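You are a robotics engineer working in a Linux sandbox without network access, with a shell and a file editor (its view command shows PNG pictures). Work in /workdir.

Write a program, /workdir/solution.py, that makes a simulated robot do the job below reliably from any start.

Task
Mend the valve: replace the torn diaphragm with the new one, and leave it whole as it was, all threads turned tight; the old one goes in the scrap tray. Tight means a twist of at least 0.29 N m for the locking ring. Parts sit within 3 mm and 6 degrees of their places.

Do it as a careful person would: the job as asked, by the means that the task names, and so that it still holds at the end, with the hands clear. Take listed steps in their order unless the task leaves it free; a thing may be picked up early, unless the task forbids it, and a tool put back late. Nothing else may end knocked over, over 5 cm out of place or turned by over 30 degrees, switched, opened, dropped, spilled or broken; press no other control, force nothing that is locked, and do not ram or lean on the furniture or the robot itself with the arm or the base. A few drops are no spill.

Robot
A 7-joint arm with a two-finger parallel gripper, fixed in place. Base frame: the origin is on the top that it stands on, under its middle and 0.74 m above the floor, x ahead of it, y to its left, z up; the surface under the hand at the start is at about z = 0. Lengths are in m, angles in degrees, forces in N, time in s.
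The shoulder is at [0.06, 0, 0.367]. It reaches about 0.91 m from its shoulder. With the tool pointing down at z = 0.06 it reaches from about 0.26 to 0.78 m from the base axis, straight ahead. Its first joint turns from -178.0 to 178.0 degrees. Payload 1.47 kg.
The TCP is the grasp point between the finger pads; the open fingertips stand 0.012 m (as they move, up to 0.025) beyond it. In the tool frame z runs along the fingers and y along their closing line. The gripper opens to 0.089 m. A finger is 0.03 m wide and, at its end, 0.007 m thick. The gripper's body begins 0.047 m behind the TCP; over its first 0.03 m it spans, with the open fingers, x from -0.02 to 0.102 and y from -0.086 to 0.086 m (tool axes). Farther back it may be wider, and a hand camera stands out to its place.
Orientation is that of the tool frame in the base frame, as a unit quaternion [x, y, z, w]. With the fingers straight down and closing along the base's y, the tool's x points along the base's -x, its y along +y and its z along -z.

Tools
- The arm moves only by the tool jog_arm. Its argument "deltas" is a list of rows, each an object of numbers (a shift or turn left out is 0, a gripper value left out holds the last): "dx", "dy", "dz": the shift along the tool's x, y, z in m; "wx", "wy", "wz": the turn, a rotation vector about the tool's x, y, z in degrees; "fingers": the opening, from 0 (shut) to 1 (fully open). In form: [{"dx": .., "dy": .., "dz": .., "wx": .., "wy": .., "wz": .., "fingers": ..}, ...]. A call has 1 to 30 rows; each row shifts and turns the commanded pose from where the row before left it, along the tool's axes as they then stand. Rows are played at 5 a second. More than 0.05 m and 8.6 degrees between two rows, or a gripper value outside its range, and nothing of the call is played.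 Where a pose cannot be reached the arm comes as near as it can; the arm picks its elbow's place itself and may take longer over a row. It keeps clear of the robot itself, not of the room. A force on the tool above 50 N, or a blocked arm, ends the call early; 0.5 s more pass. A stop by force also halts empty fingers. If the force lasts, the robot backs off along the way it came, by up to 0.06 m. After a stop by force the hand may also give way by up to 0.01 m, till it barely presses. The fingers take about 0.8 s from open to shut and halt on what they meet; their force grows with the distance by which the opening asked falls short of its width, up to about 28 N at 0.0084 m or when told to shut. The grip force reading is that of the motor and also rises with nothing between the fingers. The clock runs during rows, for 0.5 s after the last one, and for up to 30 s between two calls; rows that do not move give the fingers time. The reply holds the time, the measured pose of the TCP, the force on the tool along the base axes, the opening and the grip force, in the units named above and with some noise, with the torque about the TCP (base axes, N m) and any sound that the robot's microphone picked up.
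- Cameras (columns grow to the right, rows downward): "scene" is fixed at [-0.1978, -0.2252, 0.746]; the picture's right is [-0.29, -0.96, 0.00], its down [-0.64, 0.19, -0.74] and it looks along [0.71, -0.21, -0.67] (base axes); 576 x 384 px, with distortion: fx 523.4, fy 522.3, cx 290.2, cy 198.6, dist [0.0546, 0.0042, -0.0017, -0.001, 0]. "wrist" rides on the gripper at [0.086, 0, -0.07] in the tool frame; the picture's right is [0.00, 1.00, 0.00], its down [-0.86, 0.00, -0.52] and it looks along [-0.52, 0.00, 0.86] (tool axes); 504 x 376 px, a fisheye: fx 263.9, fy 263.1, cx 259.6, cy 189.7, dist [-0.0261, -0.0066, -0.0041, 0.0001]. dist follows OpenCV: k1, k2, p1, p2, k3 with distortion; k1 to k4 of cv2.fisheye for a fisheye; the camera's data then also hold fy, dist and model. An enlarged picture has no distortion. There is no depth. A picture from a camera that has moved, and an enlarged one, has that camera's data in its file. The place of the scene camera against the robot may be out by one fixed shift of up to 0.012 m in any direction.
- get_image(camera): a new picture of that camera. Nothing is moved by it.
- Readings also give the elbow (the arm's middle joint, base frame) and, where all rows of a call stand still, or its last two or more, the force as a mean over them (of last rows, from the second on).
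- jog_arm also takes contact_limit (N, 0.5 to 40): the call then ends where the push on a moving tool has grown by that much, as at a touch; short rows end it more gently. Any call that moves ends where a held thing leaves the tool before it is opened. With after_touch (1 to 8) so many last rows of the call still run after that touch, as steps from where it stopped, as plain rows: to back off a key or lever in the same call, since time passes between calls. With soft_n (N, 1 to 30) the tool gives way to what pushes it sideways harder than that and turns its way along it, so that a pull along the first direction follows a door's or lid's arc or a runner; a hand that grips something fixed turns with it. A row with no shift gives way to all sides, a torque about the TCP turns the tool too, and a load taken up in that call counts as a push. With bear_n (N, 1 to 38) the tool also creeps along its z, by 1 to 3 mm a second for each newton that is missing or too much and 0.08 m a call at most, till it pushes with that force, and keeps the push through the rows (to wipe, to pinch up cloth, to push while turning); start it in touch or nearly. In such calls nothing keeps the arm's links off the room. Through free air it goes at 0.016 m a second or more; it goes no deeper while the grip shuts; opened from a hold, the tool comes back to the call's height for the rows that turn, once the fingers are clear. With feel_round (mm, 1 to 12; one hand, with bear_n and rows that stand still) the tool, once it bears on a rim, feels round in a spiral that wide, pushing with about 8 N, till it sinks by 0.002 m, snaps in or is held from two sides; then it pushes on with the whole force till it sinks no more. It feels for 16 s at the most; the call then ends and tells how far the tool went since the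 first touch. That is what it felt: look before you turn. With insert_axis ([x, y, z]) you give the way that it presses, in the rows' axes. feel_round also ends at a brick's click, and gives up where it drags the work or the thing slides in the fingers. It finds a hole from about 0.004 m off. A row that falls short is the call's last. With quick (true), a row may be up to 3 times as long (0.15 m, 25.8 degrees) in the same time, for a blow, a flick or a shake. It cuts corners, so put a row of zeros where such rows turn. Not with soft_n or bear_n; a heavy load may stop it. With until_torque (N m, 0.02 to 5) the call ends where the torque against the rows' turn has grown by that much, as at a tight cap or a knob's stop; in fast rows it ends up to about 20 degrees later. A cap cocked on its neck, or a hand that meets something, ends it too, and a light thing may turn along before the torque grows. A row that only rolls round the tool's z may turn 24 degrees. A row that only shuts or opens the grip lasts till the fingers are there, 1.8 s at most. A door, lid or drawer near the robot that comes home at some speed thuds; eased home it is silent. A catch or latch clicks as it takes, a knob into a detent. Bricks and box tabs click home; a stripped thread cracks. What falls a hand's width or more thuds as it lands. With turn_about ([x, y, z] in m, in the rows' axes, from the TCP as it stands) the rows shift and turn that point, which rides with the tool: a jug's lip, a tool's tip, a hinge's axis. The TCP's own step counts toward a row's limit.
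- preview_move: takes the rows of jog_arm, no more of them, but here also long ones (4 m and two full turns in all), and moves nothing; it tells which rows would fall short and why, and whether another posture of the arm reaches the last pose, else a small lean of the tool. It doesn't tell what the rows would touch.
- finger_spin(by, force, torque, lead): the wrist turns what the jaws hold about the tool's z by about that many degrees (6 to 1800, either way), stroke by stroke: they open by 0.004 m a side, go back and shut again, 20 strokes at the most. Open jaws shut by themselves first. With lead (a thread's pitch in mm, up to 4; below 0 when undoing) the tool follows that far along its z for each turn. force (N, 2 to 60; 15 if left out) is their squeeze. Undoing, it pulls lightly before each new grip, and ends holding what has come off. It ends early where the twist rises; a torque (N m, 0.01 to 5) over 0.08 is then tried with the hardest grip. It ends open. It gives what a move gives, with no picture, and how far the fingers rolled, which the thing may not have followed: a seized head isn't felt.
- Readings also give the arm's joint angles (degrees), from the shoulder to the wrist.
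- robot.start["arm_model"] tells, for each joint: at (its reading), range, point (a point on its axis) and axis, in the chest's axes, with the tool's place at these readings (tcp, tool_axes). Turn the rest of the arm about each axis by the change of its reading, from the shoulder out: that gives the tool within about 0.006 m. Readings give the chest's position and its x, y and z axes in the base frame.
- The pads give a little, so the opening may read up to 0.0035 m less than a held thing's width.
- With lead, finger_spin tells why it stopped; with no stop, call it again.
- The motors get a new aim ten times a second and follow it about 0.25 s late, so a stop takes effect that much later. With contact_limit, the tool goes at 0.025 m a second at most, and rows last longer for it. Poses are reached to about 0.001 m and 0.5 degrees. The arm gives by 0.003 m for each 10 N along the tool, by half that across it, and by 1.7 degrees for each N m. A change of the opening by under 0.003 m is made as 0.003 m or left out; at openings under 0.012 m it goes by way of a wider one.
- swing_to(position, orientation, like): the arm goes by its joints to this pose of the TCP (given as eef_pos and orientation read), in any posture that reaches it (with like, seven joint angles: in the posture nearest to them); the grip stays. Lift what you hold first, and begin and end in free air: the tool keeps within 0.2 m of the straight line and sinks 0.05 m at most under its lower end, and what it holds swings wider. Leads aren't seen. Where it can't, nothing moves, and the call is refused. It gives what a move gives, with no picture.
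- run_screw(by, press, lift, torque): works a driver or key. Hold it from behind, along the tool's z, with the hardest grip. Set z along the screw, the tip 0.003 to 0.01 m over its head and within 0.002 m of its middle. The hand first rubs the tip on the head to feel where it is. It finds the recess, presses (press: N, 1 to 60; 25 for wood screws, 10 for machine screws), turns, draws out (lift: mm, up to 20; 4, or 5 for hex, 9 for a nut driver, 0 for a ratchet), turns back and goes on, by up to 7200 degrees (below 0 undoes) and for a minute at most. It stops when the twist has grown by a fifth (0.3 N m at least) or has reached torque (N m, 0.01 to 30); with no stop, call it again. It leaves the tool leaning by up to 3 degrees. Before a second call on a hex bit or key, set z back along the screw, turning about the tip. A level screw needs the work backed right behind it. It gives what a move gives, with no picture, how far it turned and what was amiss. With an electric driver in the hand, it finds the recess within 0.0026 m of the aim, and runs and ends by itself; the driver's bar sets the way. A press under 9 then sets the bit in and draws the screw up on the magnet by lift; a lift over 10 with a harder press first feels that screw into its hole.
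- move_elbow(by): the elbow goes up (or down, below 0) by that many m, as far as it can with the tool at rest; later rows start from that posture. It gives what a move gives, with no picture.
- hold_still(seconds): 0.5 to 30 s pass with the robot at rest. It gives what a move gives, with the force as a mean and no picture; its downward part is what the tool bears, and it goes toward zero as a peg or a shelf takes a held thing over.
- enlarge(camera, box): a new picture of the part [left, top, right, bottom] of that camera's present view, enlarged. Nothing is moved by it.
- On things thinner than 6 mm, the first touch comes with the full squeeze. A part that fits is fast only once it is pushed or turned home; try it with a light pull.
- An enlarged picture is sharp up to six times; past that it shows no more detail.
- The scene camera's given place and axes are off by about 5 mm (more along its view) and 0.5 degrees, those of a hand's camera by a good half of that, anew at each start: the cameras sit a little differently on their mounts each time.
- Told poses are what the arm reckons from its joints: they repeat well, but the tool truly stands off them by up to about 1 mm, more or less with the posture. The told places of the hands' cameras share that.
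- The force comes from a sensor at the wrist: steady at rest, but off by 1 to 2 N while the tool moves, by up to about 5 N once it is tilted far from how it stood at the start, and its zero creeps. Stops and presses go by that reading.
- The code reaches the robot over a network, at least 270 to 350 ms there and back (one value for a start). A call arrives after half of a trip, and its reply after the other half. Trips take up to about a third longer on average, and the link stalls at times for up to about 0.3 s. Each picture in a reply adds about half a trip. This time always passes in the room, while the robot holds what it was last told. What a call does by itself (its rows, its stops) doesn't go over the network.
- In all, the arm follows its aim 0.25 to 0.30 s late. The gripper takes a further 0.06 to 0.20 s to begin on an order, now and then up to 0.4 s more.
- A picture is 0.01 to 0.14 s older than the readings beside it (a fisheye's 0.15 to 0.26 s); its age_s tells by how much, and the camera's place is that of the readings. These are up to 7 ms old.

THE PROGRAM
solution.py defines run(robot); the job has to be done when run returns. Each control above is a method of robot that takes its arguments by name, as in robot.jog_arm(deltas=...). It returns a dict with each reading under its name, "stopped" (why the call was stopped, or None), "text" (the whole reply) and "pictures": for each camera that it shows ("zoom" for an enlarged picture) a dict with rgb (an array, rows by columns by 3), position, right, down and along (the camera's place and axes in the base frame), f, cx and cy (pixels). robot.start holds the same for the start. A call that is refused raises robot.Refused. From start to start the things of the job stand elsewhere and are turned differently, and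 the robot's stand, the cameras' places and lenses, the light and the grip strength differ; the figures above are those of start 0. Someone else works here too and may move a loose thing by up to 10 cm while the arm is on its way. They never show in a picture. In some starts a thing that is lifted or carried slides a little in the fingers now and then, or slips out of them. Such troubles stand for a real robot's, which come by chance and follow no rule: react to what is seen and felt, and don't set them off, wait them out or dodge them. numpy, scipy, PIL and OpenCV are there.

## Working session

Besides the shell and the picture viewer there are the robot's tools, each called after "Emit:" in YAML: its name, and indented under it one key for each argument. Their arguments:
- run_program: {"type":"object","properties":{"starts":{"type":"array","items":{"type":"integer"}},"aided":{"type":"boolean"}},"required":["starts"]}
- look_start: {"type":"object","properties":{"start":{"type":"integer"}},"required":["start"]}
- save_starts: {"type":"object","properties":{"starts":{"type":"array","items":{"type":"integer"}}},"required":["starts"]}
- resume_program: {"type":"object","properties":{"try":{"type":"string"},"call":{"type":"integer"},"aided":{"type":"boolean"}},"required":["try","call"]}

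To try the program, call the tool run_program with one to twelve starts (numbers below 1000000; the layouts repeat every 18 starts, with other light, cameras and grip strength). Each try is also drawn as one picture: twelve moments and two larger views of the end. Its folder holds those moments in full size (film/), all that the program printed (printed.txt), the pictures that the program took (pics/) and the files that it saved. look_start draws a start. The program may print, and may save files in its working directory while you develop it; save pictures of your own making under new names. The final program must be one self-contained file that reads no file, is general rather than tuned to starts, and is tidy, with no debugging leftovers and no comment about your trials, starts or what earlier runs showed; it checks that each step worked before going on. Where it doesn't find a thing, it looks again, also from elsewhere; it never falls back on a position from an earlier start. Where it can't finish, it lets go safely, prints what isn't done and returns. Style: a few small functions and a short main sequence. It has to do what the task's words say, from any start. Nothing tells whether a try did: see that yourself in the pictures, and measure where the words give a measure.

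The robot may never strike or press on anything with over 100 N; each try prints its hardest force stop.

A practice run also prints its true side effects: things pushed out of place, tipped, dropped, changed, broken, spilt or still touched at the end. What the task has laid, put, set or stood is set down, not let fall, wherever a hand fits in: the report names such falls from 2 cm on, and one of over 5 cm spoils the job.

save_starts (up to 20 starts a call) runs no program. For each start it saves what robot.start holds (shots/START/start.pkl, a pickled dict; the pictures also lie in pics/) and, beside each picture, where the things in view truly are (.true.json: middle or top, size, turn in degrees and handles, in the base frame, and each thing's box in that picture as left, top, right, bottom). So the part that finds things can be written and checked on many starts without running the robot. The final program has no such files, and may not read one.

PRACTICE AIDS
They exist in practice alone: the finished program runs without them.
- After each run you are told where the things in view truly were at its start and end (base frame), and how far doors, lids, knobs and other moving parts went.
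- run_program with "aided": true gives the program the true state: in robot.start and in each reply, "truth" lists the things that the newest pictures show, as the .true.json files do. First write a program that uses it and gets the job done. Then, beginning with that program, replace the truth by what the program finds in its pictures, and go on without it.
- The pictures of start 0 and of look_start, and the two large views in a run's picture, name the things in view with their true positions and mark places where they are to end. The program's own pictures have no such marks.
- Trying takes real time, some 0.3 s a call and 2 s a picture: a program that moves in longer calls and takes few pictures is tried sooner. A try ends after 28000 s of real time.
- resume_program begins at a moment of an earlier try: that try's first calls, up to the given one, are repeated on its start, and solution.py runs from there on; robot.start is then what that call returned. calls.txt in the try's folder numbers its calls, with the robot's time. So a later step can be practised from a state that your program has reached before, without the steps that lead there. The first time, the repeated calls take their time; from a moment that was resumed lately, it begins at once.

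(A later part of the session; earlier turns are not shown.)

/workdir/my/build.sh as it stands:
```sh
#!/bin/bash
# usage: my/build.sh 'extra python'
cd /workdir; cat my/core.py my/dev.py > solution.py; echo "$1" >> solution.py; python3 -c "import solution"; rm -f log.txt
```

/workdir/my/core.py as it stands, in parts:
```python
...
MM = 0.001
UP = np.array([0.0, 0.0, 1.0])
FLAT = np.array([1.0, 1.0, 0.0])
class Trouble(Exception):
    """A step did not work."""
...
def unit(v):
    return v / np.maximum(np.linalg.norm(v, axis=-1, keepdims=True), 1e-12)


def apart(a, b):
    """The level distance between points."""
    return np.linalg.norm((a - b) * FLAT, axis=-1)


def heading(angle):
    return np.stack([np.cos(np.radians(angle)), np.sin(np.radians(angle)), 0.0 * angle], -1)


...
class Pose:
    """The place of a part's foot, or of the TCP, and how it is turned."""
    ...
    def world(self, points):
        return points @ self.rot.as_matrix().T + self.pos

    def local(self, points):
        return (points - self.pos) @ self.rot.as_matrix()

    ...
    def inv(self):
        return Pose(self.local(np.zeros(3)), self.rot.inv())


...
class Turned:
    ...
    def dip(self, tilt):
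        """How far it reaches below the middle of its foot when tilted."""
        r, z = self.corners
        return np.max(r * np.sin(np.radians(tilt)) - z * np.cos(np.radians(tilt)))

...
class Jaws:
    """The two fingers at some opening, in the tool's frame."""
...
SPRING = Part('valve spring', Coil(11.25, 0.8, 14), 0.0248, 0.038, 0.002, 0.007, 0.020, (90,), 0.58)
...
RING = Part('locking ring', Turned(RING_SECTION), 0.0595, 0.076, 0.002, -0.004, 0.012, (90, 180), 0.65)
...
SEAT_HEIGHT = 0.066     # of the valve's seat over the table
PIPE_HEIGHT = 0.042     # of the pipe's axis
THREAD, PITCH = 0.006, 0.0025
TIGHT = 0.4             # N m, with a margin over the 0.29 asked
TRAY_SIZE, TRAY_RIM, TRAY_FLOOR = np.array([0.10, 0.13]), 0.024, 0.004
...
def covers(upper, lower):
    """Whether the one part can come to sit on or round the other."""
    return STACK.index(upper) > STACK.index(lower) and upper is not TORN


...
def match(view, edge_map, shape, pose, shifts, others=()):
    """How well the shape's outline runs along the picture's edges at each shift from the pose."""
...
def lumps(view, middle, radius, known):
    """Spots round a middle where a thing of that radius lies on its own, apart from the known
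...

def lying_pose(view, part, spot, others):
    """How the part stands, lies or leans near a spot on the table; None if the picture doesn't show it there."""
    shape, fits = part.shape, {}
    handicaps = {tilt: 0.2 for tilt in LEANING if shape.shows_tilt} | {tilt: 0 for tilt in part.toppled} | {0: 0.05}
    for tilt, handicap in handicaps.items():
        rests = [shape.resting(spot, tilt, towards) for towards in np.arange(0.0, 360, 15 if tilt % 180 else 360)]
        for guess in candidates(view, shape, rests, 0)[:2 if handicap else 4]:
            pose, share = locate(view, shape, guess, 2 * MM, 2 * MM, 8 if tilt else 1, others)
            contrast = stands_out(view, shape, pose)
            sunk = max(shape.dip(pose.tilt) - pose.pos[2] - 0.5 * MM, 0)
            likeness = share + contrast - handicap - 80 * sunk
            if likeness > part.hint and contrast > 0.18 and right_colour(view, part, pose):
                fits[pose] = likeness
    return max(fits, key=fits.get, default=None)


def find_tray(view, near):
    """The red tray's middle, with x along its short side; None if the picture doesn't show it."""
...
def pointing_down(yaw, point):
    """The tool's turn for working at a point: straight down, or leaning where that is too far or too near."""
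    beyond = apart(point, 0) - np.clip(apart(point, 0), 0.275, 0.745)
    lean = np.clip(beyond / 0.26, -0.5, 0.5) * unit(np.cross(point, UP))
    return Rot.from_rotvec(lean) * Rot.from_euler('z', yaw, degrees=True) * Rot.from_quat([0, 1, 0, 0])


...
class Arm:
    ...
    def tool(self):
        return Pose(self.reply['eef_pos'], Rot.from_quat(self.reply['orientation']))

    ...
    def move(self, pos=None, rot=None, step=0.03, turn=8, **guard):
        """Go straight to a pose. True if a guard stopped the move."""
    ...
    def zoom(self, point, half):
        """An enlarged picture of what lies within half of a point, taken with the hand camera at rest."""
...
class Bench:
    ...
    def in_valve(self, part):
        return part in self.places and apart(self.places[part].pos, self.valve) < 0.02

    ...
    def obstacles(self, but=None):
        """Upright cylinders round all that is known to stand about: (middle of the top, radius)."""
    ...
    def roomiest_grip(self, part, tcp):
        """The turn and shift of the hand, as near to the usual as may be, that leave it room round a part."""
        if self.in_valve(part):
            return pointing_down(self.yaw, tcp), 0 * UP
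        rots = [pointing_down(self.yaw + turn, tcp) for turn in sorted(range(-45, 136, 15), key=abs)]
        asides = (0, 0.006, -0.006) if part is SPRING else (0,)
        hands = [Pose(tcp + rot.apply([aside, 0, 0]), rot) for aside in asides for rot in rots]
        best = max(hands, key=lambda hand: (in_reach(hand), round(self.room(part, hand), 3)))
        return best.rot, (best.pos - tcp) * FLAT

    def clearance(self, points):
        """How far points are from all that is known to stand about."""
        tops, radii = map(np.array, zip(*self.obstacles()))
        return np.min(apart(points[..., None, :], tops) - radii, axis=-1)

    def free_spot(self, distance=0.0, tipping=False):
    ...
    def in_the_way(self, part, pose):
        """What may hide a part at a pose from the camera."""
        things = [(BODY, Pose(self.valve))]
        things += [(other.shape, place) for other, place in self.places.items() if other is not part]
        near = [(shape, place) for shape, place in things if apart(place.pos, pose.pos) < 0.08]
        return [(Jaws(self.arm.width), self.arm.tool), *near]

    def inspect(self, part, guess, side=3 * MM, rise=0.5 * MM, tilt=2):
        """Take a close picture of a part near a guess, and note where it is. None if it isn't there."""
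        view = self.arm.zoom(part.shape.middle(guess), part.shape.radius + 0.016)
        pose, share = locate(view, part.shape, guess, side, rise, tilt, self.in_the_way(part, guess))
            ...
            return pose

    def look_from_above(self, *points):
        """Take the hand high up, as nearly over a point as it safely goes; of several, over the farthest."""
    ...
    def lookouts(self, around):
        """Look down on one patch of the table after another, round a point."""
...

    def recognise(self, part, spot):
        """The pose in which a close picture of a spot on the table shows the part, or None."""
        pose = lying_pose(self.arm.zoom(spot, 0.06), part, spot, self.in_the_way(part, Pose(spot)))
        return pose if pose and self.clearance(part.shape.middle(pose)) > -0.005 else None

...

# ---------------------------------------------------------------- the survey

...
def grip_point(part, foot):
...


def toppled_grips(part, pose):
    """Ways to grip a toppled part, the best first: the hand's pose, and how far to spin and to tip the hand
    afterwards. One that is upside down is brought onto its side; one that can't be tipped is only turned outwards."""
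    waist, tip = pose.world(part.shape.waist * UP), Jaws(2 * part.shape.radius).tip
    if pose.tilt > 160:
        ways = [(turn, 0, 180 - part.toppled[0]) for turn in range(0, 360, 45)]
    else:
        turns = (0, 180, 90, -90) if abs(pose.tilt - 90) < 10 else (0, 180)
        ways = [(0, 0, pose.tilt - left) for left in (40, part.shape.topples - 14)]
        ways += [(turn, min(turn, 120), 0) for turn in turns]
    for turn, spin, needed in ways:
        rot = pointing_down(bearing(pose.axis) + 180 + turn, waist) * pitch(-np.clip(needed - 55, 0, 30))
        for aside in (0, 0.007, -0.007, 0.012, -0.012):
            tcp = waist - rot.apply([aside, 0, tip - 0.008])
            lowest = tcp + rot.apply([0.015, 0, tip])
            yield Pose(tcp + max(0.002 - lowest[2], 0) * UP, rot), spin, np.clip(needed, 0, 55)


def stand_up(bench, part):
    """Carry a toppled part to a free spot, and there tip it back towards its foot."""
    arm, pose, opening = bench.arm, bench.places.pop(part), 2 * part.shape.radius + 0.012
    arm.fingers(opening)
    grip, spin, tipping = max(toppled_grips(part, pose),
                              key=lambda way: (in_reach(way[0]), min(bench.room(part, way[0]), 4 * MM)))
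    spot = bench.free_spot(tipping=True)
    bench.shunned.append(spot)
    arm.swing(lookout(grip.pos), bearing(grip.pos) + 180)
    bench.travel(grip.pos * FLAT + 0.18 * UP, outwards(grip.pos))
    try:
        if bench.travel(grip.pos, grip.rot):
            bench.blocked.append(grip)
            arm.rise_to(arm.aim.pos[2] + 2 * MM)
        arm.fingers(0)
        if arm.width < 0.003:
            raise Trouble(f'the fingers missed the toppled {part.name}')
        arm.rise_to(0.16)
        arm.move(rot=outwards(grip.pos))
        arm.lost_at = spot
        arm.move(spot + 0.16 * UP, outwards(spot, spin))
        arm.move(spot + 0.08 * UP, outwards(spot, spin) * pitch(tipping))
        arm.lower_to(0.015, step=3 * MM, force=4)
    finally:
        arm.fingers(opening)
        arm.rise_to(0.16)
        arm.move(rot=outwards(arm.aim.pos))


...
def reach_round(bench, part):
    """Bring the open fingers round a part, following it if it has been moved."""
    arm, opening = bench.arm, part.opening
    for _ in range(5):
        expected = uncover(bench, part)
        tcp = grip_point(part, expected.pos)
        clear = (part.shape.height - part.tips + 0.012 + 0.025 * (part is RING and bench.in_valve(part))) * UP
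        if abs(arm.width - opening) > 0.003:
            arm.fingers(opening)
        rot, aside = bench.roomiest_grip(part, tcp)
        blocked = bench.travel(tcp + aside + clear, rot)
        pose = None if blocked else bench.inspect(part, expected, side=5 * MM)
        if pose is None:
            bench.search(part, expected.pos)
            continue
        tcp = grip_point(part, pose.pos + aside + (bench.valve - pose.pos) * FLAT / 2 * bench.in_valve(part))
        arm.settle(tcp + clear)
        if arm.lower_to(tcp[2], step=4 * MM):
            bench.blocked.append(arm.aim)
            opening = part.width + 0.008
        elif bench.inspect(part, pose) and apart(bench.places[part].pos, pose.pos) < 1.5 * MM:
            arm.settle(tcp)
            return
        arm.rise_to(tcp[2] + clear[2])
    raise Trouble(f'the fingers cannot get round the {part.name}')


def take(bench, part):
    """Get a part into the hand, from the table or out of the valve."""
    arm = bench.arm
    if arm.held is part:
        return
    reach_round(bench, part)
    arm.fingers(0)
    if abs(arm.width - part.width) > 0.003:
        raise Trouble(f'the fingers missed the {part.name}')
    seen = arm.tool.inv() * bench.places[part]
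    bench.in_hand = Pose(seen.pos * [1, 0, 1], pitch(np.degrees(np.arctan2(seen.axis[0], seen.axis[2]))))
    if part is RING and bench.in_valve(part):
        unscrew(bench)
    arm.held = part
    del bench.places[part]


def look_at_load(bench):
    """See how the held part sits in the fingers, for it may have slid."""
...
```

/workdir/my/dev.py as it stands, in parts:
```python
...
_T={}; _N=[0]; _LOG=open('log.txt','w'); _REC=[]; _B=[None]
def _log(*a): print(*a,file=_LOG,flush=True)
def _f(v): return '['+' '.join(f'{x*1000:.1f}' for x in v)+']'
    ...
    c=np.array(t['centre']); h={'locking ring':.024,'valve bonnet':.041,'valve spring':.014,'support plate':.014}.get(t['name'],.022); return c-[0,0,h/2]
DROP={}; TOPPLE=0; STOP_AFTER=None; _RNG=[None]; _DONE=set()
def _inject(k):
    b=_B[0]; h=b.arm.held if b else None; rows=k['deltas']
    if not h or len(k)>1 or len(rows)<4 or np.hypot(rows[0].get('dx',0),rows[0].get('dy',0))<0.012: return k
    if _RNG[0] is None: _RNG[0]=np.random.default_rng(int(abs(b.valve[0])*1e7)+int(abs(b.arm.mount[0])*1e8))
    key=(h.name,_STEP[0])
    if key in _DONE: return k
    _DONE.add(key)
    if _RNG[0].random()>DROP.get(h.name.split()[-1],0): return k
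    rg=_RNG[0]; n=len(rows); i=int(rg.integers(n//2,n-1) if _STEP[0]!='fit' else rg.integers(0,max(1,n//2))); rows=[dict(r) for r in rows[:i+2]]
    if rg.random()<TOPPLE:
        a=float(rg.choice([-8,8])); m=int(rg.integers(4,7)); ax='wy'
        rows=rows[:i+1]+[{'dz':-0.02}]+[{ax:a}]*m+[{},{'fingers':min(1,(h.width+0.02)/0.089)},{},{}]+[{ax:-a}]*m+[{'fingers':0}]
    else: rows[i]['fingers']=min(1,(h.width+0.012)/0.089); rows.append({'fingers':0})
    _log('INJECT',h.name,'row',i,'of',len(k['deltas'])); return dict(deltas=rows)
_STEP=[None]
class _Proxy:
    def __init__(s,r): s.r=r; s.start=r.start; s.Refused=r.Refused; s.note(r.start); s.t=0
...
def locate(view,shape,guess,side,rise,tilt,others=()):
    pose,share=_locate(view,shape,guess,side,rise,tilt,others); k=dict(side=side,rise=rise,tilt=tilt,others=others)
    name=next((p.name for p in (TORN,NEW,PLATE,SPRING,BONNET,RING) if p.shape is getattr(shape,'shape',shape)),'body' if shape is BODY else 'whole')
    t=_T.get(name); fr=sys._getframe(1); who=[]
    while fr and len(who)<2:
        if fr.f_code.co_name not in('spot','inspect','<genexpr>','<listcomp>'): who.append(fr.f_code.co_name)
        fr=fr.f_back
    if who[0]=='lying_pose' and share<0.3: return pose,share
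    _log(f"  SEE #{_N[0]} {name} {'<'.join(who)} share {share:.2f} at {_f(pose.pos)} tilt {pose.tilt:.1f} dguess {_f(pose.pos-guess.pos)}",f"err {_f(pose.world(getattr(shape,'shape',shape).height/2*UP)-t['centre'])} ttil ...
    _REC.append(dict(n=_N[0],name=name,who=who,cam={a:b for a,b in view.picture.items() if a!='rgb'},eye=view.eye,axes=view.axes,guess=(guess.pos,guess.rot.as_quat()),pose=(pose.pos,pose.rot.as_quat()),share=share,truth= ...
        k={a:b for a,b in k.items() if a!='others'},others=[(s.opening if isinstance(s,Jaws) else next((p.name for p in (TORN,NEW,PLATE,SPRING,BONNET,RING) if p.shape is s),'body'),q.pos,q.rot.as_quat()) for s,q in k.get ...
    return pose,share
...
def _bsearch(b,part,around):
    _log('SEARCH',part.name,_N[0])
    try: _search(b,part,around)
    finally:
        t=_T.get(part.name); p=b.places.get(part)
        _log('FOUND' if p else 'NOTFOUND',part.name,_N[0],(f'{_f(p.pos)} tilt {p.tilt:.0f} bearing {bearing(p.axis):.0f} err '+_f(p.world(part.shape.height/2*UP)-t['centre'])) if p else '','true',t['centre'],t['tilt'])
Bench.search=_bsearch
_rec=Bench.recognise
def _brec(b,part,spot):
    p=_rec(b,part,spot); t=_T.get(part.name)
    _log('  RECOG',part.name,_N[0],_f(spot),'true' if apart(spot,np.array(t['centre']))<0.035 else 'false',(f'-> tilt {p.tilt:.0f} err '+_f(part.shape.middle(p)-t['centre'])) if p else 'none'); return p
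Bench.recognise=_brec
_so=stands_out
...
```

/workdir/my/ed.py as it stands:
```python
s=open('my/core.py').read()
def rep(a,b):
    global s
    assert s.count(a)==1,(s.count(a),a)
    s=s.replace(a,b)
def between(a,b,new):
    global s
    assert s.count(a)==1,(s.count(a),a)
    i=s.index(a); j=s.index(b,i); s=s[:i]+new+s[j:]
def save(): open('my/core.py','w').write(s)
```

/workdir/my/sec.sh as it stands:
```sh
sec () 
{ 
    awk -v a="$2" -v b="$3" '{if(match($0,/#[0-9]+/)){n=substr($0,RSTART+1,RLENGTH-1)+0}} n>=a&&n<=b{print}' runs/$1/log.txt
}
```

```bash
cd /workdir; cp my/core.py my/core_v5.py; cat > /tmp/e.py <<'EOF'
exec(open('my/ed.py').read())
rep("PIPE_HEIGHT = 0.042     # of the pipe's axis\n","PIPE_HEIGHT = 0.042     # of the pipe's axis\nBOARD_HEIGHT = 0.014\n")
rep('''    """How the part stands, lies or leans near a spot on the table; None if the picture doesn't show it there."""
''','''    """The poses in which the picture shows the part standing, lying or leaning near a spot, with their likeness."""
''')
rep("def lying_pose(","def lying_poses(")
rep("max(shape.dip(pose.tilt) - pose.pos[2] - 0.5 * MM, 0)","max(spot[2] + shape.dip(pose.tilt) - pose.pos[2] - 0.5 * MM, 0)")
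rep("    return max(fits, key=fits.get, default=None)\n","    return fits\n")
rep('''    def clearance(self, points):
        """How far points are from all that is known to stand about."""
        tops, radii = map(np.array, zip(*self.obstacles()))
        return np.min(apart(points[..., None, :], tops) - radii, axis=-1)
''','''    def clearance(self, points, height=0.0):
        """How far points are from all that is known to stand about and to reach over a height."""
        tops, radii = map(np.array, zip(*self.obstacles()))
        return np.min(apart(points[..., None, :], tops) - radii + (tops[:, 2] < height), axis=-1)
''')
between("    def recognise(self, part, spot):","# ---------------------------------------------------------------- the survey",
'''    def perches(self):
        """Spots over the table where a part may come to rest: the open valve, and the ledges of its board."""
        board = Pose(self.valve * FLAT, Rot.from_euler('z', self.yaw, degrees=True))
        ledges = [[x, y, BOARD_HEIGHT] for x in (-0.04, 0.04) for y in (-0.09, -0.03, 0.03, 0.09)]
        return [self.valve + 0.003 * UP, *board.world(np.array(ledges))]

    def recognise(self, part, spots):
        """The pose in which close pictures of some spots best show the part, and the height that it rests on."""
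        found = []
        for spot in spots:
            fits = lying_poses(self.arm.zoom(spot, 0.06), part, spot, self.in_the_way(part, Pose(spot)))
            found += [(likeness, pose, spot[2]) for pose, likeness in fits.items()
                      if self.clearance(part.shape.middle(pose), 2 * spot[2]) > -0.005]
        return max(found, key=lambda entry: entry[0], default=(0, None, 0))[1:]

    def discover(self, part, spots):
        """Look for a part near some spots, and note where it is if it shows there from two places."""
        first, floor = self.recognise(part, spots)
        if first:
            middle = part.shape.middle(first)
            self.look_from_above(*(middle + 0.08 * heading(np.arange(0.0, 360, 45))))
            second, _ = self.recognise(part, [middle * FLAT + floor * UP])
            if second and apart(middle, part.shape.middle(second)) < 7 * MM:
                self.places[part] = second
        return part in self.places

    def search(self, part, around):
        """Find a part that isn't where it was expected: on the table, under another part, or in or on the valve."""
        arm = self.arm
        arm.lost_at = around
        self.places.pop(part, None)
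        hideouts = [pose.pos * FLAT for other, pose in self.places.items()
                    if covers(other, part) and pose.pos[2] < 0.02]
        for patch in self.lookouts(around):
            view = arm.zoom(patch, 0.2)
            self.tray = find_tray(view, patch) or self.tray
            if any(self.discover(part, [spot]) for spot in lumps(view, patch, part.shape.radius, self.obstacles())[:3]):
                return
            for spot in filter(view.shows, [*hideouts, self.valve + part.seat * UP]):
                if self.inspect(part, Pose(spot), side=6 * MM, rise=2 * MM):
                    return
            if apart(patch, self.valve) < 0.15:
                self.look_from_above(self.valve)
                if self.discover(part, self.perches()):
                    return
        raise Trouble(f'the {part.name} cannot be found')


''')
rep("        asides = (0, 0.006, -0.006) if part is SPRING else (0,)\n","        asides = (0,) if part is RING else (0, 0.006, -0.006, 0.01, -0.01)\n")
rep("""        if self.in_valve(part):
            return pointing_down(self.yaw, tcp), 0 * UP
""","""        if self.in_valve(part):
            return pointing_down(self.yaw, tcp), 0 * UP
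""")
rep("        tcp = grip_point(part, pose.pos + aside + (bench.valve - pose.pos) * FLAT / 2 * bench.in_valve(part))\n",
"        centring = (bench.valve - pose.pos) * FLAT / 2 * (apart(pose.pos, bench.valve) < 3 * MM)\n        tcp = grip_point(part, pose.pos + aside + centring)\n")
rep("    waist, tip = pose.world(part.shape.waist * UP), Jaws(2 * part.shape.radius).tip\n",
"    waist, tip = pose.world(part.shape.waist * UP), Jaws(2 * part.shape.radius).tip\n    floor = max(pose.pos[2] - part.shape.dip(pose.tilt), 0)\n")
rep("max(0.002 - lowest[2], 0)","max(floor + 0.002 - lowest[2], 0)")
rep("def stand_up(bench, part):",'''def draw_out(bench):
    """Draw a gripped part out from under the pipe or the valve, if it lies that close."""
    arm, back = bench.arm, heading(bench.yaw)
    depth, along = (arm.aim.pos - bench.valve) @ np.c_[back, heading(bench.yaw + 90)]
    if arm.aim.pos[2] < SEAT_HEIGHT and abs(depth) < 0.055 and abs(along) < 0.14:
        arm.move(arm.aim.pos + 0.02 * np.sign(depth) * back + 0.003 * UP, step=0.005, contact_limit=8)


def stand_up(bench, part):''')
rep("""            raise Trouble(f'the fingers missed the toppled {part.name}')
""","""            raise Trouble(f'the fingers missed the toppled {part.name}')
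        draw_out(bench)
""")
rep("""    del bench.places[part]

""","""    del bench.places[part]
    draw_out(bench)

""")
save()
EOF
python3 /tmp/e.py; python3 - <<'EOF'
s=open('/workdir/my/dev.py').read()
s=s.replace("who[0]=='lying_pose'","who[0]=='lying_poses'")
i=s.index('def _brec'); j=s.index('Bench.recognise=_brec')
s=s[:i]+'''def _brec(b,part,spots):
    p,fl=_rec(b,part,spots); t=_T.get(part.name)
    _log('  RECOG',part.name,_N[0],len(spots),_f(spots[0]),(f'-> floor {fl:.3f} tilt {p.tilt:.0f} err '+_f(part.shape.middle(p)-t['centre'])) if p else 'none'); return p,fl
_lp=lying_poses
def lying_poses(view,part,spot,others):
    _SPOT[0]=spot; fits=_lp(view,part,spot,others); t=_T.get(part.name)
    if fits:
        p=max(fits,key=fits.get); _log('  LIKE',part.name,_N[0],_f(spot),f'{fits[p]:.2f} tilt {p.tilt:.0f} err',_f(part.shape.middle(p)-t['centre']))
    return fits
'''+s[j:]
s=s.replace("_STEP=[None]\n","_STEP=[None]; _SPOT=[None]\n").replace("_REC.append(dict(n=_N[0],","_REC.append(dict(spot=_SPOT[0],valve=_B[0].valve,yaw=_B[0].yaw,n=_N[0],")
s=s.replace("""    if rg.random()<TOPPLE:""","""    if NEAR:
        a,g=b.arm.tool.pos*FLAT,b.arm.aim.pos*FLAT; L=apart(a,g); d=rg.uniform(*NEAR); go=min(d,L) if apart(a,b.valve)<0.02 else max(L-d,0.001); m=int(np.ceil(go/0.03))
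        st=b.arm.tool.rot.inv().apply(unit(g-a)*go/m); rows=[dict(dx=st[0],dy=st[1],dz=st[2]) for _ in range(m)]+[{'fingers':min(1,(h.width+0.012)/0.089)},{},{}]
        up=b.arm.tool.rot.inv().apply(UP*0.025); rows+=[dict(dx=up[0],dy=up[1],dz=up[2]),{},{},{'fingers':0}]
        _log('INJECT',h.name,_STEP[0],'d',round(d,3),'call',_N[0]); return dict(deltas=rows)
    if rg.random()<TOPPLE:""").replace("DROP={}; ","DROP={}; NEAR=None; ")
s=s.replace("'true',t['centre'],t['tilt'])\nBench.search","'true',_f(Pose(b.valve*FLAT,Rot.from_euler('z',b.yaw,degrees=True)).local(np.array(t['centre']))),t['tilt'])\nBench.search")
open('/workdir/my/dev.py','w').write(s)
EOF
my/build.sh "DROP=dict(plate=.7,spring=.7,diaphragm=.4,bonnet=.25,ring=.15); NEAR=(0.005,0.06)"
```

```text
(no output)
```

Emit:
run_program:
  starts: [174,175,176,177,178,179,180,181]
  aided: true

```text
start 174: the program ran to its end; ended at 2040 s after 1065 calls; force stops 0; side effects: none; picture: runs/036_start174/film.png
truly, at the start (base frame, m): new diaphragm middle [0.356, -0.394, 0.011], turned 122.0 degrees; valve bonnet middle [0.375, -0.163, 0.093], turned -45.0 degrees; locking ring middle [0.375, -0.163, 0.074], turned -45.0 degrees; valve scrap top [0.587, -0.304, 0.004], turned -45.0 degrees; leaflet middle [0.591, -0.045, 0.133], turned -44.0 degrees; scrap tray middle [0.587, -0.304, 0.012], turned -45.0 degrees
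truly, at the end (base frame, m): valve bonnet middle [0.375, -0.162, 0.093], turned -45.0 degrees; locking ring middle [0.375, -0.163, 0.074], turned -76.0 degrees; torn diaphragm middle [0.589, -0.303, 0.015], turned 111.0 degrees; valve scrap top [0.587, -0.304, 0.004], turned -45.0 degrees; leaflet middle [0.591, -0.045, 0.133], turned -44.0 degrees; scrap tray middle [0.587, -0.304, 0.012], turned -45.0 degrees
Trying again, as the valve spring slipped out of the fingers.
Trying again, as the support plate slipped out of the fingers.
Trying again, as the new diaphragm slipped out of the fingers.
Trying again, as the valve spring slipped out of the fingers.
The valve is mended.

start 175: the program ran to its end; ended at 2003 s after 1030 calls; force stops 0; side effects: none; picture: runs/036_start175/film.png
truly, at the start (base frame, m): new diaphragm middle [0.416, -0.19, 0.011], turned -90.0 degrees; valve bonnet middle [0.304, -0.233, 0.093], turned -45.0 degrees; locking ring middle [0.304, -0.233, 0.074], turned -45.0 degrees; valve scrap top [0.516, -0.375, 0.004], turned -45.0 degrees; leaflet middle [0.554, -0.095, 0.133], turned -39.0 degrees; scrap tray middle [0.516, -0.375, 0.012], turned -45.0 degrees
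truly, at the end (base frame, m): valve bonnet middle [0.304, -0.234, 0.093], turned 79.0 degrees; locking ring middle [0.304, -0.233, 0.074], turned -30.0 degrees; torn diaphragm middle [0.519, -0.374, 0.015], turned 93.0 degrees; valve scrap top [0.516, -0.375, 0.004], turned -45.0 degrees; leaflet middle [0.554, -0.095, 0.133], turned -39.0 degrees; scrap tray middle [0.516, -0.375, 0.012], turned -45.0 degrees
Trying again, as the valve bonnet slipped out of the fingers.
Trying again, as the valve spring slipped out of the fingers.
Trying again, as the support plate slipped out of the fingers.
Trying again, as the support plate slipped out of the fingers.
Trying again, as the valve spring slipped out of the fingers.
Trying again, as the valve bonnet slipped out of the fingers.
Trying again, as the valve bonnet slipped out of the fingers.
The valve is mended.

start 176: the program ran to its end; ended at 1642 s after 869 calls; force stops 0; side effects: valve old was dropped, not set down; picture: runs/036_start176/film.png
truly, at the start (base frame, m): new diaphragm middle [0.362, -0.36, 0.011], turned -131.0 degrees; valve bonnet middle [0.41, -0.198, 0.093], turned -45.0 degrees; locking ring middle [0.41, -0.198, 0.074], turned -45.0 degrees; valve scrap top [0.563, -0.305, 0.004], turned 52.0 degrees; scrap tray middle [0.563, -0.305, 0.012], turned 52.0 degrees
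truly, at the end (base frame, m): 
Trying again, as the valve bonnet slipped out of the fingers.
Trying again, as the valve spring slipped out of the fingers.
Trying again, as the torn diaphragm slipped out of the fingers.
Trying again, as the new diaphragm cannot be found.
Trying again, as the fingers missed the toppled torn diaphragm.
Stopped, as the torn diaphragm cannot be found. Not done: scrap the torn diaphragm, fit the new diaphragm, fit the support plate, fit the valve spring, fit the valve bonnet, fit the locking ring.

start 177: the program ran to its end; ended at 1622 s after 729 calls; force stops 0; side effects: none; picture: runs/036_start177/film.png
truly, at the start (base frame, m): new diaphragm middle [0.445, -0.517, 0.011], turned -124.0 degrees; valve bonnet middle [0.445, -0.304, 0.093], turned -45.0 degrees; locking ring middle [0.445, -0.304, 0.074], turned -45.0 degrees; valve scrap top [0.658, -0.446, 0.004], turned -45.0 degrees
truly, at the end (base frame, m): new diaphragm middle [0.307, -0.351, 0.015], turned 40.0 degrees; support plate middle [0.356, -0.499, 0.007], turned -176.0 degrees; valve spring middle [0.385, -0.59, 0.007], turned -149.0 degrees; valve bonnet middle [0.332, -0.34, 0.021], turned -168.0 degrees; locking ring middle [0.206, -0.318, 0.012], turned 111.0 degrees; torn diaphragm middle [0.635, -0.436, 0.015], turned -45.0 degrees; valve scrap top [0.658, -0.446, 0.004], turned -45.0 degrees; leaflet middle [0.526, -0.031, 0.133], turned -49.0 degrees; scrap tray middle [0.658, -0.446, 0.012], turned -45.0 degrees
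Trying again, as the valve bonnet slipped out of the fingers.
Trying again, as the valve spring slipped out of the fingers.
Trying again, as the support plate slipped out of the fingers.
Trying again, as the new diaphragm slipped out of the fingers.
Trying again, as the fingers missed the toppled new diaphragm.
Trying again, as the fingers missed the toppled new diaphragm.
Stopped, as the new diaphragm cannot be found. Not done: fit the new diaphragm, fit the support plate, fit the valve spring, fit the valve bonnet, fit the locking ring.

start 178: the program ran to its end; ended at 1934 s after 976 calls; force stops 0; side effects: none; picture: runs/036_start178/film.png
truly, at the start (base frame, m): new diaphragm middle [0.493, -0.37, 0.011], turned -64.0 degrees; valve bonnet middle [0.375, -0.375, 0.093], turned -45.0 degrees; locking ring middle [0.375, -0.375, 0.074], turned -45.0 degrees; valve scrap top [0.587, -0.516, 0.004], turned -45.0 degrees; leaflet middle [0.509, -0.169, 0.133], turned -45.0 degrees; clay plant pot middle [0.24, 0.198, 0.07], turned -115.0 degrees
truly, at the end (base frame, m): valve bonnet middle [0.375, -0.375, 0.093], turned -109.0 degrees; locking ring middle [0.375, -0.375, 0.074], turned -33.0 degrees; torn diaphragm middle [0.567, -0.506, 0.015], turned -45.0 degrees; valve scrap top [0.587, -0.516, 0.004], turned -45.0 degrees; leaflet middle [0.509, -0.169, 0.133], turned -45.0 degrees; scrap tray middle [0.587, -0.516, 0.012], turned -45.0 degrees
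Trying again, as the valve bonnet slipped out of the fingers.
Trying again, as the valve spring slipped out of the fingers.
Trying again, as the support plate slipped out of the fingers.
Trying again, as the new diaphragm slipped out of the fingers.
Trying again, as the support plate slipped out of the fingers.
Trying again, as the valve spring slipped out of the fingers.
The valve is mended.

start 179: the program ran to its end; ended at 1188 s after 708 calls; force stops 0; side effects: none; picture: runs/036_start179/film.png
truly, at the start (base frame, m): new diaphragm middle [0.525, -0.422, 0.011], turned -169.0 degrees; valve bonnet middle [0.481, -0.269, 0.093], turned -45.0 degrees; locking ring middle [0.481, -0.269, 0.074], turned -45.0 degrees; valve scrap top [0.636, -0.49, 0.004], turned 24.0 degrees
truly, at the end (base frame, m): valve bonnet middle [0.481, -0.269, 0.093], turned -45.0 degrees; locking ring middle [0.481, -0.269, 0.074], turned -30.0 degrees; torn diaphragm middle [0.611, -0.488, 0.015], turned -44.0 degrees; valve scrap top [0.636, -0.49, 0.004], turned 24.0 degrees; leaflet middle [0.567, -0.025, 0.133], turned -58.0 degrees; scrap tray middle [0.636, -0.49, 0.012], turned 24.0 degrees
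Trying again, as the support plate slipped out of the fingers.
Trying again, as the new diaphragm slipped out of the fingers.
Trying again, as the valve spring slipped out of the fingers.
The valve is mended.

start 180: the program ran to its end; ended at 1350 s after 727 calls; force stops 0; side effects: none; picture: runs/036_start180/film.png
truly, at the start (base frame, m): new diaphragm middle [0.406, -0.434, 0.011], turned 89.0 degrees; valve bonnet middle [0.375, -0.233, 0.093], turned -45.0 degrees; locking ring middle [0.375, -0.233, 0.074], turned -45.0 degrees; valve scrap top [0.587, -0.375, 0.004], turned -45.0 degrees; leaflet middle [0.631, -0.126, 0.133], turned -34.0 degrees; scrap tray middle [0.587, -0.375, 0.012], turned -45.0 degrees
truly, at the end (base frame, m): valve bonnet middle [0.375, -0.234, 0.093], turned -37.0 degrees; locking ring middle [0.375, -0.233, 0.074], turned -82.0 degrees; torn diaphragm middle [0.59, -0.372, 0.015], turned -45.0 degrees; valve scrap top [0.587, -0.375, 0.004], turned -45.0 degrees; leaflet middle [0.631, -0.126, 0.133], turned -34.0 degrees; scrap tray middle [0.587, -0.375, 0.012], turned -45.0 degrees
Trying again, as the support plate slipped out of the fingers.
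Trying again, as the support plate slipped out of the fingers.
Trying again, as the valve spring slipped out of the fingers.
Trying again, as the valve bonnet slipped out of the fingers.
The valve is mended.

start 181: the program ran to its end; ended at 2307 s after 993 calls; force stops 0; side effects: none; picture: runs/036_start181/film.png
truly, at the start (base frame, m): new diaphragm middle [0.45, -0.329, 0.011], turned 84.0 degrees; valve bonnet middle [0.481, -0.198, 0.093], turned -45.0 degrees; locking ring middle [0.481, -0.198, 0.074], turned -45.0 degrees; valve scrap top [0.625, -0.417, 0.004], turned -50.0 degrees; leaflet middle [0.722, -0.112, 0.133], turned -36.0 degrees; clay plant pot middle [0.347, 0.375, 0.07], turned -115.0 degrees
truly, at the end (base frame, m): valve bonnet middle [0.481, -0.198, 0.093], turned -17.0 degrees; locking ring middle [0.481, -0.198, 0.074], turned -103.0 degrees; torn diaphragm middle [0.618, -0.415, 0.015], turned -45.0 degrees; valve scrap top [0.625, -0.418, 0.004], turned -50.0 degrees; leaflet middle [0.722, -0.112, 0.133], turned -36.0 degrees; scrap tray middle [0.625, -0.418, 0.012], turned -50.0 degrees
Trying again, as the locking ring slipped out of the fingers.
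Trying again, as the locking ring cannot be found.
Trying again, as the locking ring cannot be found.
Trying again, as the valve bonnet slipped out of the fingers.
The valve is mended.
```

```bash
cd /workdir; cat > my/nsum.sh <<'EOF'
#!/bin/bash
for d in "$@"; do echo; echo -n "== $d"; grep -E "INJECT|FOUND|STANDUP|TROUBLE" $d/log.txt | grep -v slipped | sed -E 's/(valve|support|locking) //; s/ diaphragm//; s/^(FOUND [a-z]+ [0-9]+) \[[^]]*\]/\1/; s/bearing -?[0-9]+ //; s/\.[0-9]([] ])/\1/g; s/^STANDUP.*/SU/; s/^FOUND/F/; s/tilt /t/; s/^TROUBLE/T/; s/ call [0-9]+//' | awk '/^INJECT/{printf "\n%s", substr($0,8); next}{printf " | %s", $0}' | cut -c1-${W:-420}; done
EOF
chmod +x my/nsum.sh; my/nsum.sh runs/036_*
```

```text
== runs/036_start174
spring park d 0.027 | F spring 202 t88 err [1 -0 0] true [-347 62 12] 90 | SU | F spring 239 t0 err [0 0 -0] true [-238 -233 7] 180
plate park d 0.025 | F plate 360 t127 err [96 214 72] true [-221 -91 11] 135 | SU | F plate 385 t135 err [0 0 0] true [-216 -89 11] 135 | SU | F plate 410 t0 err [0 0 0] true [-262 -242 7] 0 | F torn 490 t132 err [1 0 0] true [-255 -114 11] 132 | SU | F torn 523 t0 err [0 0 0] true [-303 -176 11] 0
new fit d 0.032 | F new 649 t132 err [0 0 -1] true [-138 -94 11] 131 | SU | F new 678 t131 err [0 0 -0] true [-123 -125 11] 131 | SU | F new 711 t0 err [-0 0 0] true [-123 -132 11] 0
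spring fit d 0.021 | F spring 824 t89 err [0 -0 -0] true [-134 -58 12] 90 | F spring 866 t89 err [0 0 -0] true [-134 -58 12] 90 | SU | F spring 891 t0 err [0 0 -0] true [-191 -164 7] 180

== runs/036_start175 | F bonnet 117 t0 err [0 0 -0] true [-155 24 21] 0
spring park d 0.025 | F spring 164 t0 err [0 0 -0] true [-95 -196 7] 0
plate park d 0.021 | F plate 250 t179 err [81 211 68] true [-208 -106 11] 134 | SU | F plate 278 t134 err [0 -0 0] true [-208 -106 11] 134 | F plate 316 t134 err [1 0 0] true [-208 -106 11] 134 | SU | F plate 341 t0 err [0 0 -0] true [-229 -228 7] 0 | F torn 466 t0 err [1 -0 -0] true [-134 -270 11] 0
plate fit d 0.04 | F plate 564 t135 err [1 0 0] true [-97 -80 11] 135 | F plate 597 t135 err [1 0 0] true [-97 -80 11] 135 | SU | F plate 626 t136 err [0 0 0] true [-243 -146 11] 135 | SU | F plate 659 t0 err [1 -0 0] true [-309 -62 7] 0
spring fit d 0.022 | F spring 758 t89 err [1 1 -0] true [-289 -106 12] 90 | SU | F spring 783 t0 err [0 0 -0] true [-229 -225 7] 0
bonnet fit d 0.059 | F bonnet 848 t110 err [0 -1 0] true [-191 25 19] 110 | SU | F bonnet 873 t0 err [-0 -0 -1] true [-225 -80 21] 0 | F bonnet 902 t0 err [0 1 -0] true [-226 -123 21] 0

== runs/036_start176
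bonnet park d 0.014 | F bonnet 196 t110 err [0 0 -0] true [-384 -23 19] 110 | SU | F bonnet 221 t0 err [0 0 -0] true [-223 -209 21] 0
spring park d 0.037 | F spring 325 t88 err [-0 0 -0] true [-147 -264 12] 90 | SU | F spring 350 t0 err [-5 8 -9] true [-224 -140 15] 138
torn scrap d 0.05 | F torn 444 t132 err [-97 -471 1] true [218 176 11] 132 | T 612 the new cannot be found | NOTFOUND new 612  true [-158 -121 11] 0 | SU | T 620 the fingers missed the toppled torn | F torn 632 t134 err [-94 -468 -1] true [218 176 11] 132 | SU | T 869 the torn cannot be found | NOTFOUND torn 869  true [218 176 11] 132

== runs/036_start177
bonnet park d 0.021 | F bonnet 157 t110 err [0 0 -0] true [-219 -55 19] 110 | SU | F bonnet 182 t0 err [0 0 -0] true [-124 -53 21] 0
spring park d 0.041 | F spring 245 t88 err [0 1 0] true [-120 -13 12] 90 | SU | F spring 270 t90 err [0 0 -0] true [-122 -73 12] 90 | SU | F spring 295 t0 err [1 0 -0] true [-194 -92 7] 0
plate park d 0.052 | F plate 351 t180 err [1 -0 0] true [-104 -37 7] 180 | SU | F plate 378 t178 err [12 -7 -18] true [-253 -42 26] 133 | SU | F plate 411 t135 err [0 0 0] true [-319 38 11] 135 | SU | F plate 436 t0 err [0 0 0] true [-331 -42 7] 0
new fit d 0.033 | F new 557 t130 err [137 46 65] true [-135 55 15] 119 | SU | T 565 the fingers missed the toppled new | F new 610 t130 err [137 46 65] true [-135 55 15] 119 | SU | T 618 the fingers missed the toppled new | T 729 the new cannot be found | NOTFOUND new 729  true [-135 55 15] 119

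== runs/036_start178
bonnet park d 0.055 | F bonnet 121 t110 err [-1 1 -0] true [-188 -93 19] 110 | SU | F bonnet 146 t0 err [-0 1 -0] true [-126 -4 21] 0
spring park d 0.031 | F spring 203 t89 err [-1 1 -0] true [-184 -9 12] 90 | SU | F spring 228 t0 err [-1 1 -0] true [-197 -44 7] 180
plate park d 0.059 | F plate 285 t135 err [-0 0 0] true [-150 51 11] 135 | F plate 332 t135 err [-0 1 0] true [-148 46 11] 135 | SU | F plate 357 t136 err [-2 0 0] true [-173 55 11] 135 | SU | F plate 382 t0 err [-0 1 0] true [-131 -15 7] 0
new fit d 0.005 | F new 480 t2 err [-1 0 -1] true [-2 0 80] 10 | F new 503 t2 err [-1 0 -2] true [-2 0 80] 10 | F new 525 t2 err [-1 1 -1] true [-2 0 80] 10 | F new 569 t11 err [-0 1 1] true [-2 0 80] 10
plate fit d 0.019 | F plate 642 t134 err [-0 0 0] true [-170 71 11] 134 | SU | F plate 668 t0 err [-1 0 0] true [-206 -49 7] 0
spring fit d 0.028 | F spring 742 t90 err [-2 1 -0] true [-168 115 12] 90 | F spring 779 t89 err [-1 3 -0] true [-169 117 12] 90 | SU | F spring 816 t0 err [-3 11 -7] true [-164 56 14] 140

== runs/036_start179
plate park d 0.039 | F plate 199 t134 err [1 0 0] true [-197 -27 11] 134 | SU | F plate 224 t0 err [0 0 0] true [-213 -58 7] 0
new fit d 0.057 | F new 363 t0 err [0 0 -0] true [-255 -41 11] 0
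spring fit d 0.022 | F spring 476 t90 err [1 -1 -0] true [-181 106 12] 90 | F spring 521 t90 err [1 0 -0] true [-181 106 12] 90 | SU | F spring 546 t0 err [1 -0 -0] true [-126 -74 7] 0

== runs/036_start180
plate park d 0.023 | F plate 187 t134 err [0 0 1] true [-157 -13 11] 134 | F plate 229 t134 err [0 0 0] true [-157 -13 11] 134 | SU | F plate 254 t0 err [1 0 0] true [-281 -171 7] 0
plate fit d 0.01 | F plate 411 t134 err [1 0 0] true [-183 -21 11] 134 | SU | F plate 436 t0 err [1 0 0] true [-298 -105 7] 0
spring fit d 0.008 | F spring 504 t0 err [-77 235 -104] true [-200 -222 110] 0 | F bonnet 577 t0 err [0 0 0] true [-159 62 21] 0 | F bonnet 591 t0 err [1 1 -0] true [-94 124 21] 0

== runs/036_start181
ring park d 0.044 | F ring 130 t180 err [1 -0 -0] true [-210 36 12] 180 | SU | T 284 the ring cannot be found | NOTFOUND ring 284  true [-168 -3 30] 90 | T 446 the ring cannot be found | NOTFOUND ring 446  true [-168 -3 30] 90 | F ring 538 t89 err [1 -0 -2] true [-168 -3 30] 90 | SU | F ring 563 t0 err [0 -0 -0] true [-191 -132 12] 0
bonnet park d 0.015 | F bonnet 627 t0 err [-0 -0 -0] true [-194 -134 21] 0
```

```bash
cd /workdir; for d in runs/0[0-3]*; do [ -f $d/log.txt ] || continue; awk -v d=${d#runs/} '/^INJECT/&&!/slide/{inj=NR} /^STEP/{st=$2} /^MOUNT/{v=$0; sub(/.*valve/,"",v); sub(/yaw.*/,"",v)} /^   #/{p2=p1; p1=$0; sub(/ w.*/,"",p1); sub(/^ *#[0-9]+ t[0-9.]+ /,"",p1)} /^TROUBLE.*slipped/&&NR-inj>4{s=d" "st" "$5" from "p2" to "p1" valve"v; w=1} /FOUND/&&w{t=$0; sub(/.*true/,"",t); print s" ->"t; w=0}' $d/log.txt; done | sed -E 's/\.[0-9]([] ])/\1/g' | cut -c1-220
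```

```text
029_start140 park plate from 4  p[409 -198 132] to 12  p[444 -461 132] valve [410 -198 66]  -> [0.436, -0.407, 0.01] 9
029_start146 park bonnet from 3  p[374 -304 148] to 9  p[133 -318 148] valve [374 -303 66]  -> [0.128, -0.319, 0.021] 0
030_start150 park spring from 8  p[368 -443 130] to 10 contact_limit=5 p[368 -443 90] valve [445 -233 66]  -> [0.36, -0.445, 0.007] 0
031_start158 park plate from 5  p[454 -438 119] to 8 contact_limit=5 p[454 -437 88] valve [410 -198 66]  -> [0.454, -0.437, 0.007] 0
032_start140 park bonnet from 8  p[410 -436 148] to 10 contact_limit=5 p[410 -437 108] valve [410 -198 66]  -> [0.41, -0.437, 0.021] 0
033_start166 fit spring from 1  p[390 -357 131] to 5  p[446 -300 131] valve [480 -269 66]  -> [0.381, -0.316, 0.007] 180
036_start175 park bonnet from 4  p[304 -233 149] to 6  p[154 -323 150] valve [304 -233 66]  -> [-155 24 21] 0
036_start175 fit bonnet from 1  p[187 -443 46] to 10  p[187 -442 131] valve [304 -233 66]  -> [-226 -123 21] 0
036_start180 fit bonnet from 1  p[181 -292 149] to 7  p[275 -263 149] valve [375 -233 66]  -> [-159 62 21] 0
```

```bash
cd /workdir; cat > my/like.py <<'EOF'
import re,glob,sys,collections,numpy as np
S=collections.defaultdict(list)
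for d in sum((sorted(glob.glob(a)) for a in sys.argv[1:]),[]):
    for l in open(d+'/log.txt'):
        m=re.match(r'\s+LIKE (.*?) (\d+) \[(.*?)\] (\S+) tilt (\S+) err \[(.*?)\]',l)
        if m:
            z=float(m[3].split()[2]); e=np.array(m[6].split(),float)
            S[m[1],round(z),'true' if np.hypot(*e[:2])<12 else 'false'].append((float(m[4]),m[5]))
for k in sorted(S):
    v=sorted(S[k],reverse=k[2]=='false'); print(k,len(v),' '.join(f'{a}/{b}' for a,b in v[:9]))
EOF
python3 my/like.py 'runs/036_*'; . my/sec.sh; sec 036_start176 395 450 | grep -E "MOVED|LIKE|RECOG|INJ|FOUND" | cut -c1-150; grep -E "MOVED new|SEE.*new diaphragm survey" runs/036_start176/log.txt | cut -c1-150 | head;  sec 036_start181 150 290 | grep -E "LIKE|RECOG|INJ|FOUND" | cut -c1-120 | head -30
```

```text
('locking ring', 0, 'false') 33 1.07/90 1.06/90 1.05/88 1.04/92 1.03/93 1.03/93 1.03/90 0.93/90 0.92/90
('locking ring', 0, 'true') 14 0.66/91 0.75/90 0.75/90 0.79/89 0.82/89 0.84/89 0.84/90 1.03/90 1.03/90
('locking ring', 14, 'false') 8 0.79/90 0.76/86 0.74/72 0.69/72 0.66/85 0.66/85 0.66/72 0.65/72
('new diaphragm', 0, 'false') 1 0.79/84
('new diaphragm', 0, 'true') 9 1.32/132 1.33/131 1.35/132 1.37/131 1.45/0 1.48/0 1.51/0 1.53/0 1.56/0
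('new diaphragm', 69, 'false') 6 0.82/20 0.8/130 0.79/21 0.79/20 0.78/21 0.77/130
('new diaphragm', 69, 'true') 2 0.96/11 1.08/11
('support plate', 0, 'false') 2 1.53/176 1.47/178
('support plate', 0, 'true') 50 1.22/136 1.23/135 1.23/136 1.24/134 1.24/135 1.25/134 1.25/135 1.26/135 1.27/134
('support plate', 14, 'false') 2 0.88/97 0.82/83
('support plate', 69, 'false') 4 1.3/179 1.29/127 1.24/179 1.21/179
('torn diaphragm', 0, 'false') 6 0.91/131 0.88/0 0.87/132 0.86/165 0.81/134 0.78/131
('torn diaphragm', 0, 'true') 6 1.07/0 1.1/0 1.13/0 1.15/0 1.33/132 1.42/132
('torn diaphragm', 69, 'false') 1 0.78/19
('valve bonnet', 0, 'true') 26 0.71/110 1.04/0 1.08/110 1.11/109 1.18/0 1.18/110 1.2/0 1.2/0 1.2/0
('valve bonnet', 14, 'false') 4 0.99/1 0.81/14 0.8/14 0.76/11
('valve bonnet', 69, 'false') 2 0.66/10 0.65/0
('valve spring', 0, 'false') 4 1.28/0 1.19/0 1.13/0 0.91/0
('valve spring', 0, 'true') 40 0.72/89 0.73/90 0.74/90 0.76/89 0.77/90 0.77/90 0.78/89 0.78/91 0.8/91
('valve spring', 14, 'false') 6 0.68/89 0.64/85 0.62/95 0.62/92 0.61/92 0.61/89
INJECT torn diaphragm scrap d 0.05 call 430
  LIKE torn diaphragm 437 [365.5 -399.0 0.0] 0.78 tilt 131 err [-92.3 -467.1 -1.2]
  RECOG torn diaphragm 437 1 [365.5 -399.0 0.0] -> floor 0.000 tilt 131 err [-92.3 -467.1 -1.2]
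  LIKE torn diaphragm 444 [371.7 -389.1 0.0] 0.87 tilt 132 err [-97.2 -471.1 1.0]
  RECOG torn diaphragm 444 1 [371.7 -389.1 0.0] -> floor 0.000 tilt 132 err [-97.2 -471.1 1.0]
FOUND torn diaphragm 444 [359.9 -397.4 19.4] tilt 132 bearing 31 err [-97.2 -471.1 1.0] true [218.9 176.2 11.0] 132
  SEE #7 new diaphragm survey<run share 0.83 at [362.2 -358.5 -0.7] tilt 0.0 dguess [-0.4 1.0 -0.7] err [0.2 1.5 -0.7] ttilt 0
      MOVED new diaphragm [362.0 -360.0 0.0]->[366.0 -393.0 0.0] tilt 0
      MOVED new diaphragm [366.0 -393.0 0.0]->[370.0 -392.0 0.0] tilt 0
      MOVED new diaphragm [368.0 -392.0 0.0]->[369.0 -392.0 129.0] tilt 0
      MOVED new diaphragm [369.0 -392.0 129.0]->[373.0 -397.0 130.0] tilt 16
      MOVED new diaphragm [373.0 -397.0 130.0]->[353.0 -519.0 129.0] tilt 16
      MOVED new diaphragm [353.0 -519.0 129.0]->[360.0 -529.0 62.0] tilt 71
      MOVED new diaphragm [360.0 -529.0 62.0]->[361.0 -530.0 12.0] tilt 71
      MOVED new diaphragm [361.0 -530.0 12.0]->[375.0 -550.0 0.0] tilt 0
  LIKE locking ring 152 [377.0 -316.0 0.0] 0.75 tilt 90 err [-7.8 -9.1 -1.3]
  RECOG locking ring 152 1 [377.0 -316.0 0.0] -> floor 0.000 tilt 90 err [-7.8 -9.1 -1.3]
  RECOG locking ring 155 1 [363.2 -334.1 0.0] none
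  LIKE locking ring 157 [581.0 -350.0 0.0] 0.75 tilt 100 err [204.6 -30.6 -1.5]
  RECOG locking ring 157 1 [581.0 -350.0 0.0] -> floor 0.000 tilt 100 err [204.6 -30.6 -1.5]
  RECOG locking ring 160 1 [575.6 -355.6 0.0] none
  LIKE locking ring 169 [334.5 -672.3 0.0] 0.79 tilt 99 err [-39.1 -355.2 -0.1]
  RECOG locking ring 169 1 [334.5 -672.3 0.0] -> floor 0.000 tilt 99 err [-39.1 -355.2 -0.1]
  LIKE locking ring 172 [331.9 -680.2 0.0] 1.04 tilt 92 err [-17.4 -371.5 -1.8]
  RECOG locking ring 172 1 [331.9 -680.2 0.0] -> floor 0.000 tilt 92 err [-17.4 -371.5 -1.8]
  LIKE locking ring 174 [22.5 -362.3 0.0] 0.73 tilt 88 err [-358.1 1.1 -1.2]
  RECOG locking ring 174 1 [22.5 -362.3 0.0] -> floor 0.000 tilt 88 err [-358.1 1.1 -1.2]
  LIKE locking ring 177 [12.9 -323.9 0.0] 0.72 tilt 72 err [-348.4 -19.1 0.3]
  RECOG locking ring 177 1 [12.9 -323.9 0.0] -> floor 0.000 tilt 72 err [-348.4 -19.1 0.3]
  LIKE locking ring 179 [164.5 -494.3 0.0] 0.71 tilt 72 err [-224.9 -141.7 0.3]
  RECOG locking ring 179 1 [164.5 -494.3 0.0] -> floor 0.000 tilt 72 err [-224.9 -141.7 0.3]
  LIKE locking ring 183 [146.1 -466.7 0.0] 0.80 tilt 101 err [-252.2 -117.2 -2.8]
  RECOG locking ring 183 1 [146.1 -466.7 0.0] -> floor 0.000 tilt 101 err [-252.2 -117.2 -2.8]
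  LIKE locking ring 189 [40.3 -96.1 0.0] 0.84 tilt 56 err [-332.8 234.6 -0.4]
  RECOG locking ring 189 1 [40.3 -96.1 0.0] -> floor 0.000 tilt 56 err [-332.8 234.6 -0.4]
  LIKE locking ring 192 [38.2 -90.4 0.0] 0.84 tilt 57 err [-362.0 233.9 -0.4]
  RECOG locking ring 192 1 [38.2 -90.4 0.0] -> floor 0.000 tilt 57 err [-362.0 233.9 -0.4]
  LIKE locking ring 194 [126.3 -90.1 0.0] 0.86 tilt 57 err [-234.7 234.4 -0.5]
  RECOG locking ring 194 1 [126.3 -90.1 0.0] -> floor 0.000 tilt 57 err [-234.7 234.4 -0.5]
  RECOG locking ring 198 1 [136.3 -90.6 0.0] none
  RECOG locking ring 204 1 [365.2 -326.2 0.0] none
  RECOG locking ring 210 1 [506.9 -65.7 0.0] none
  LIKE locking ring 212 [376.9 -309.7 0.0] 0.84 tilt 89 err [1.0 -0.4 -1.2]
  RECOG locking ring 212 1 [376.9 -309.7 0.0] -> floor 0.000 tilt 89 err [1.0 -0.4 -1.2]
  RECOG locking ring 215 1 [372.0 -325.4 0.0] none
```

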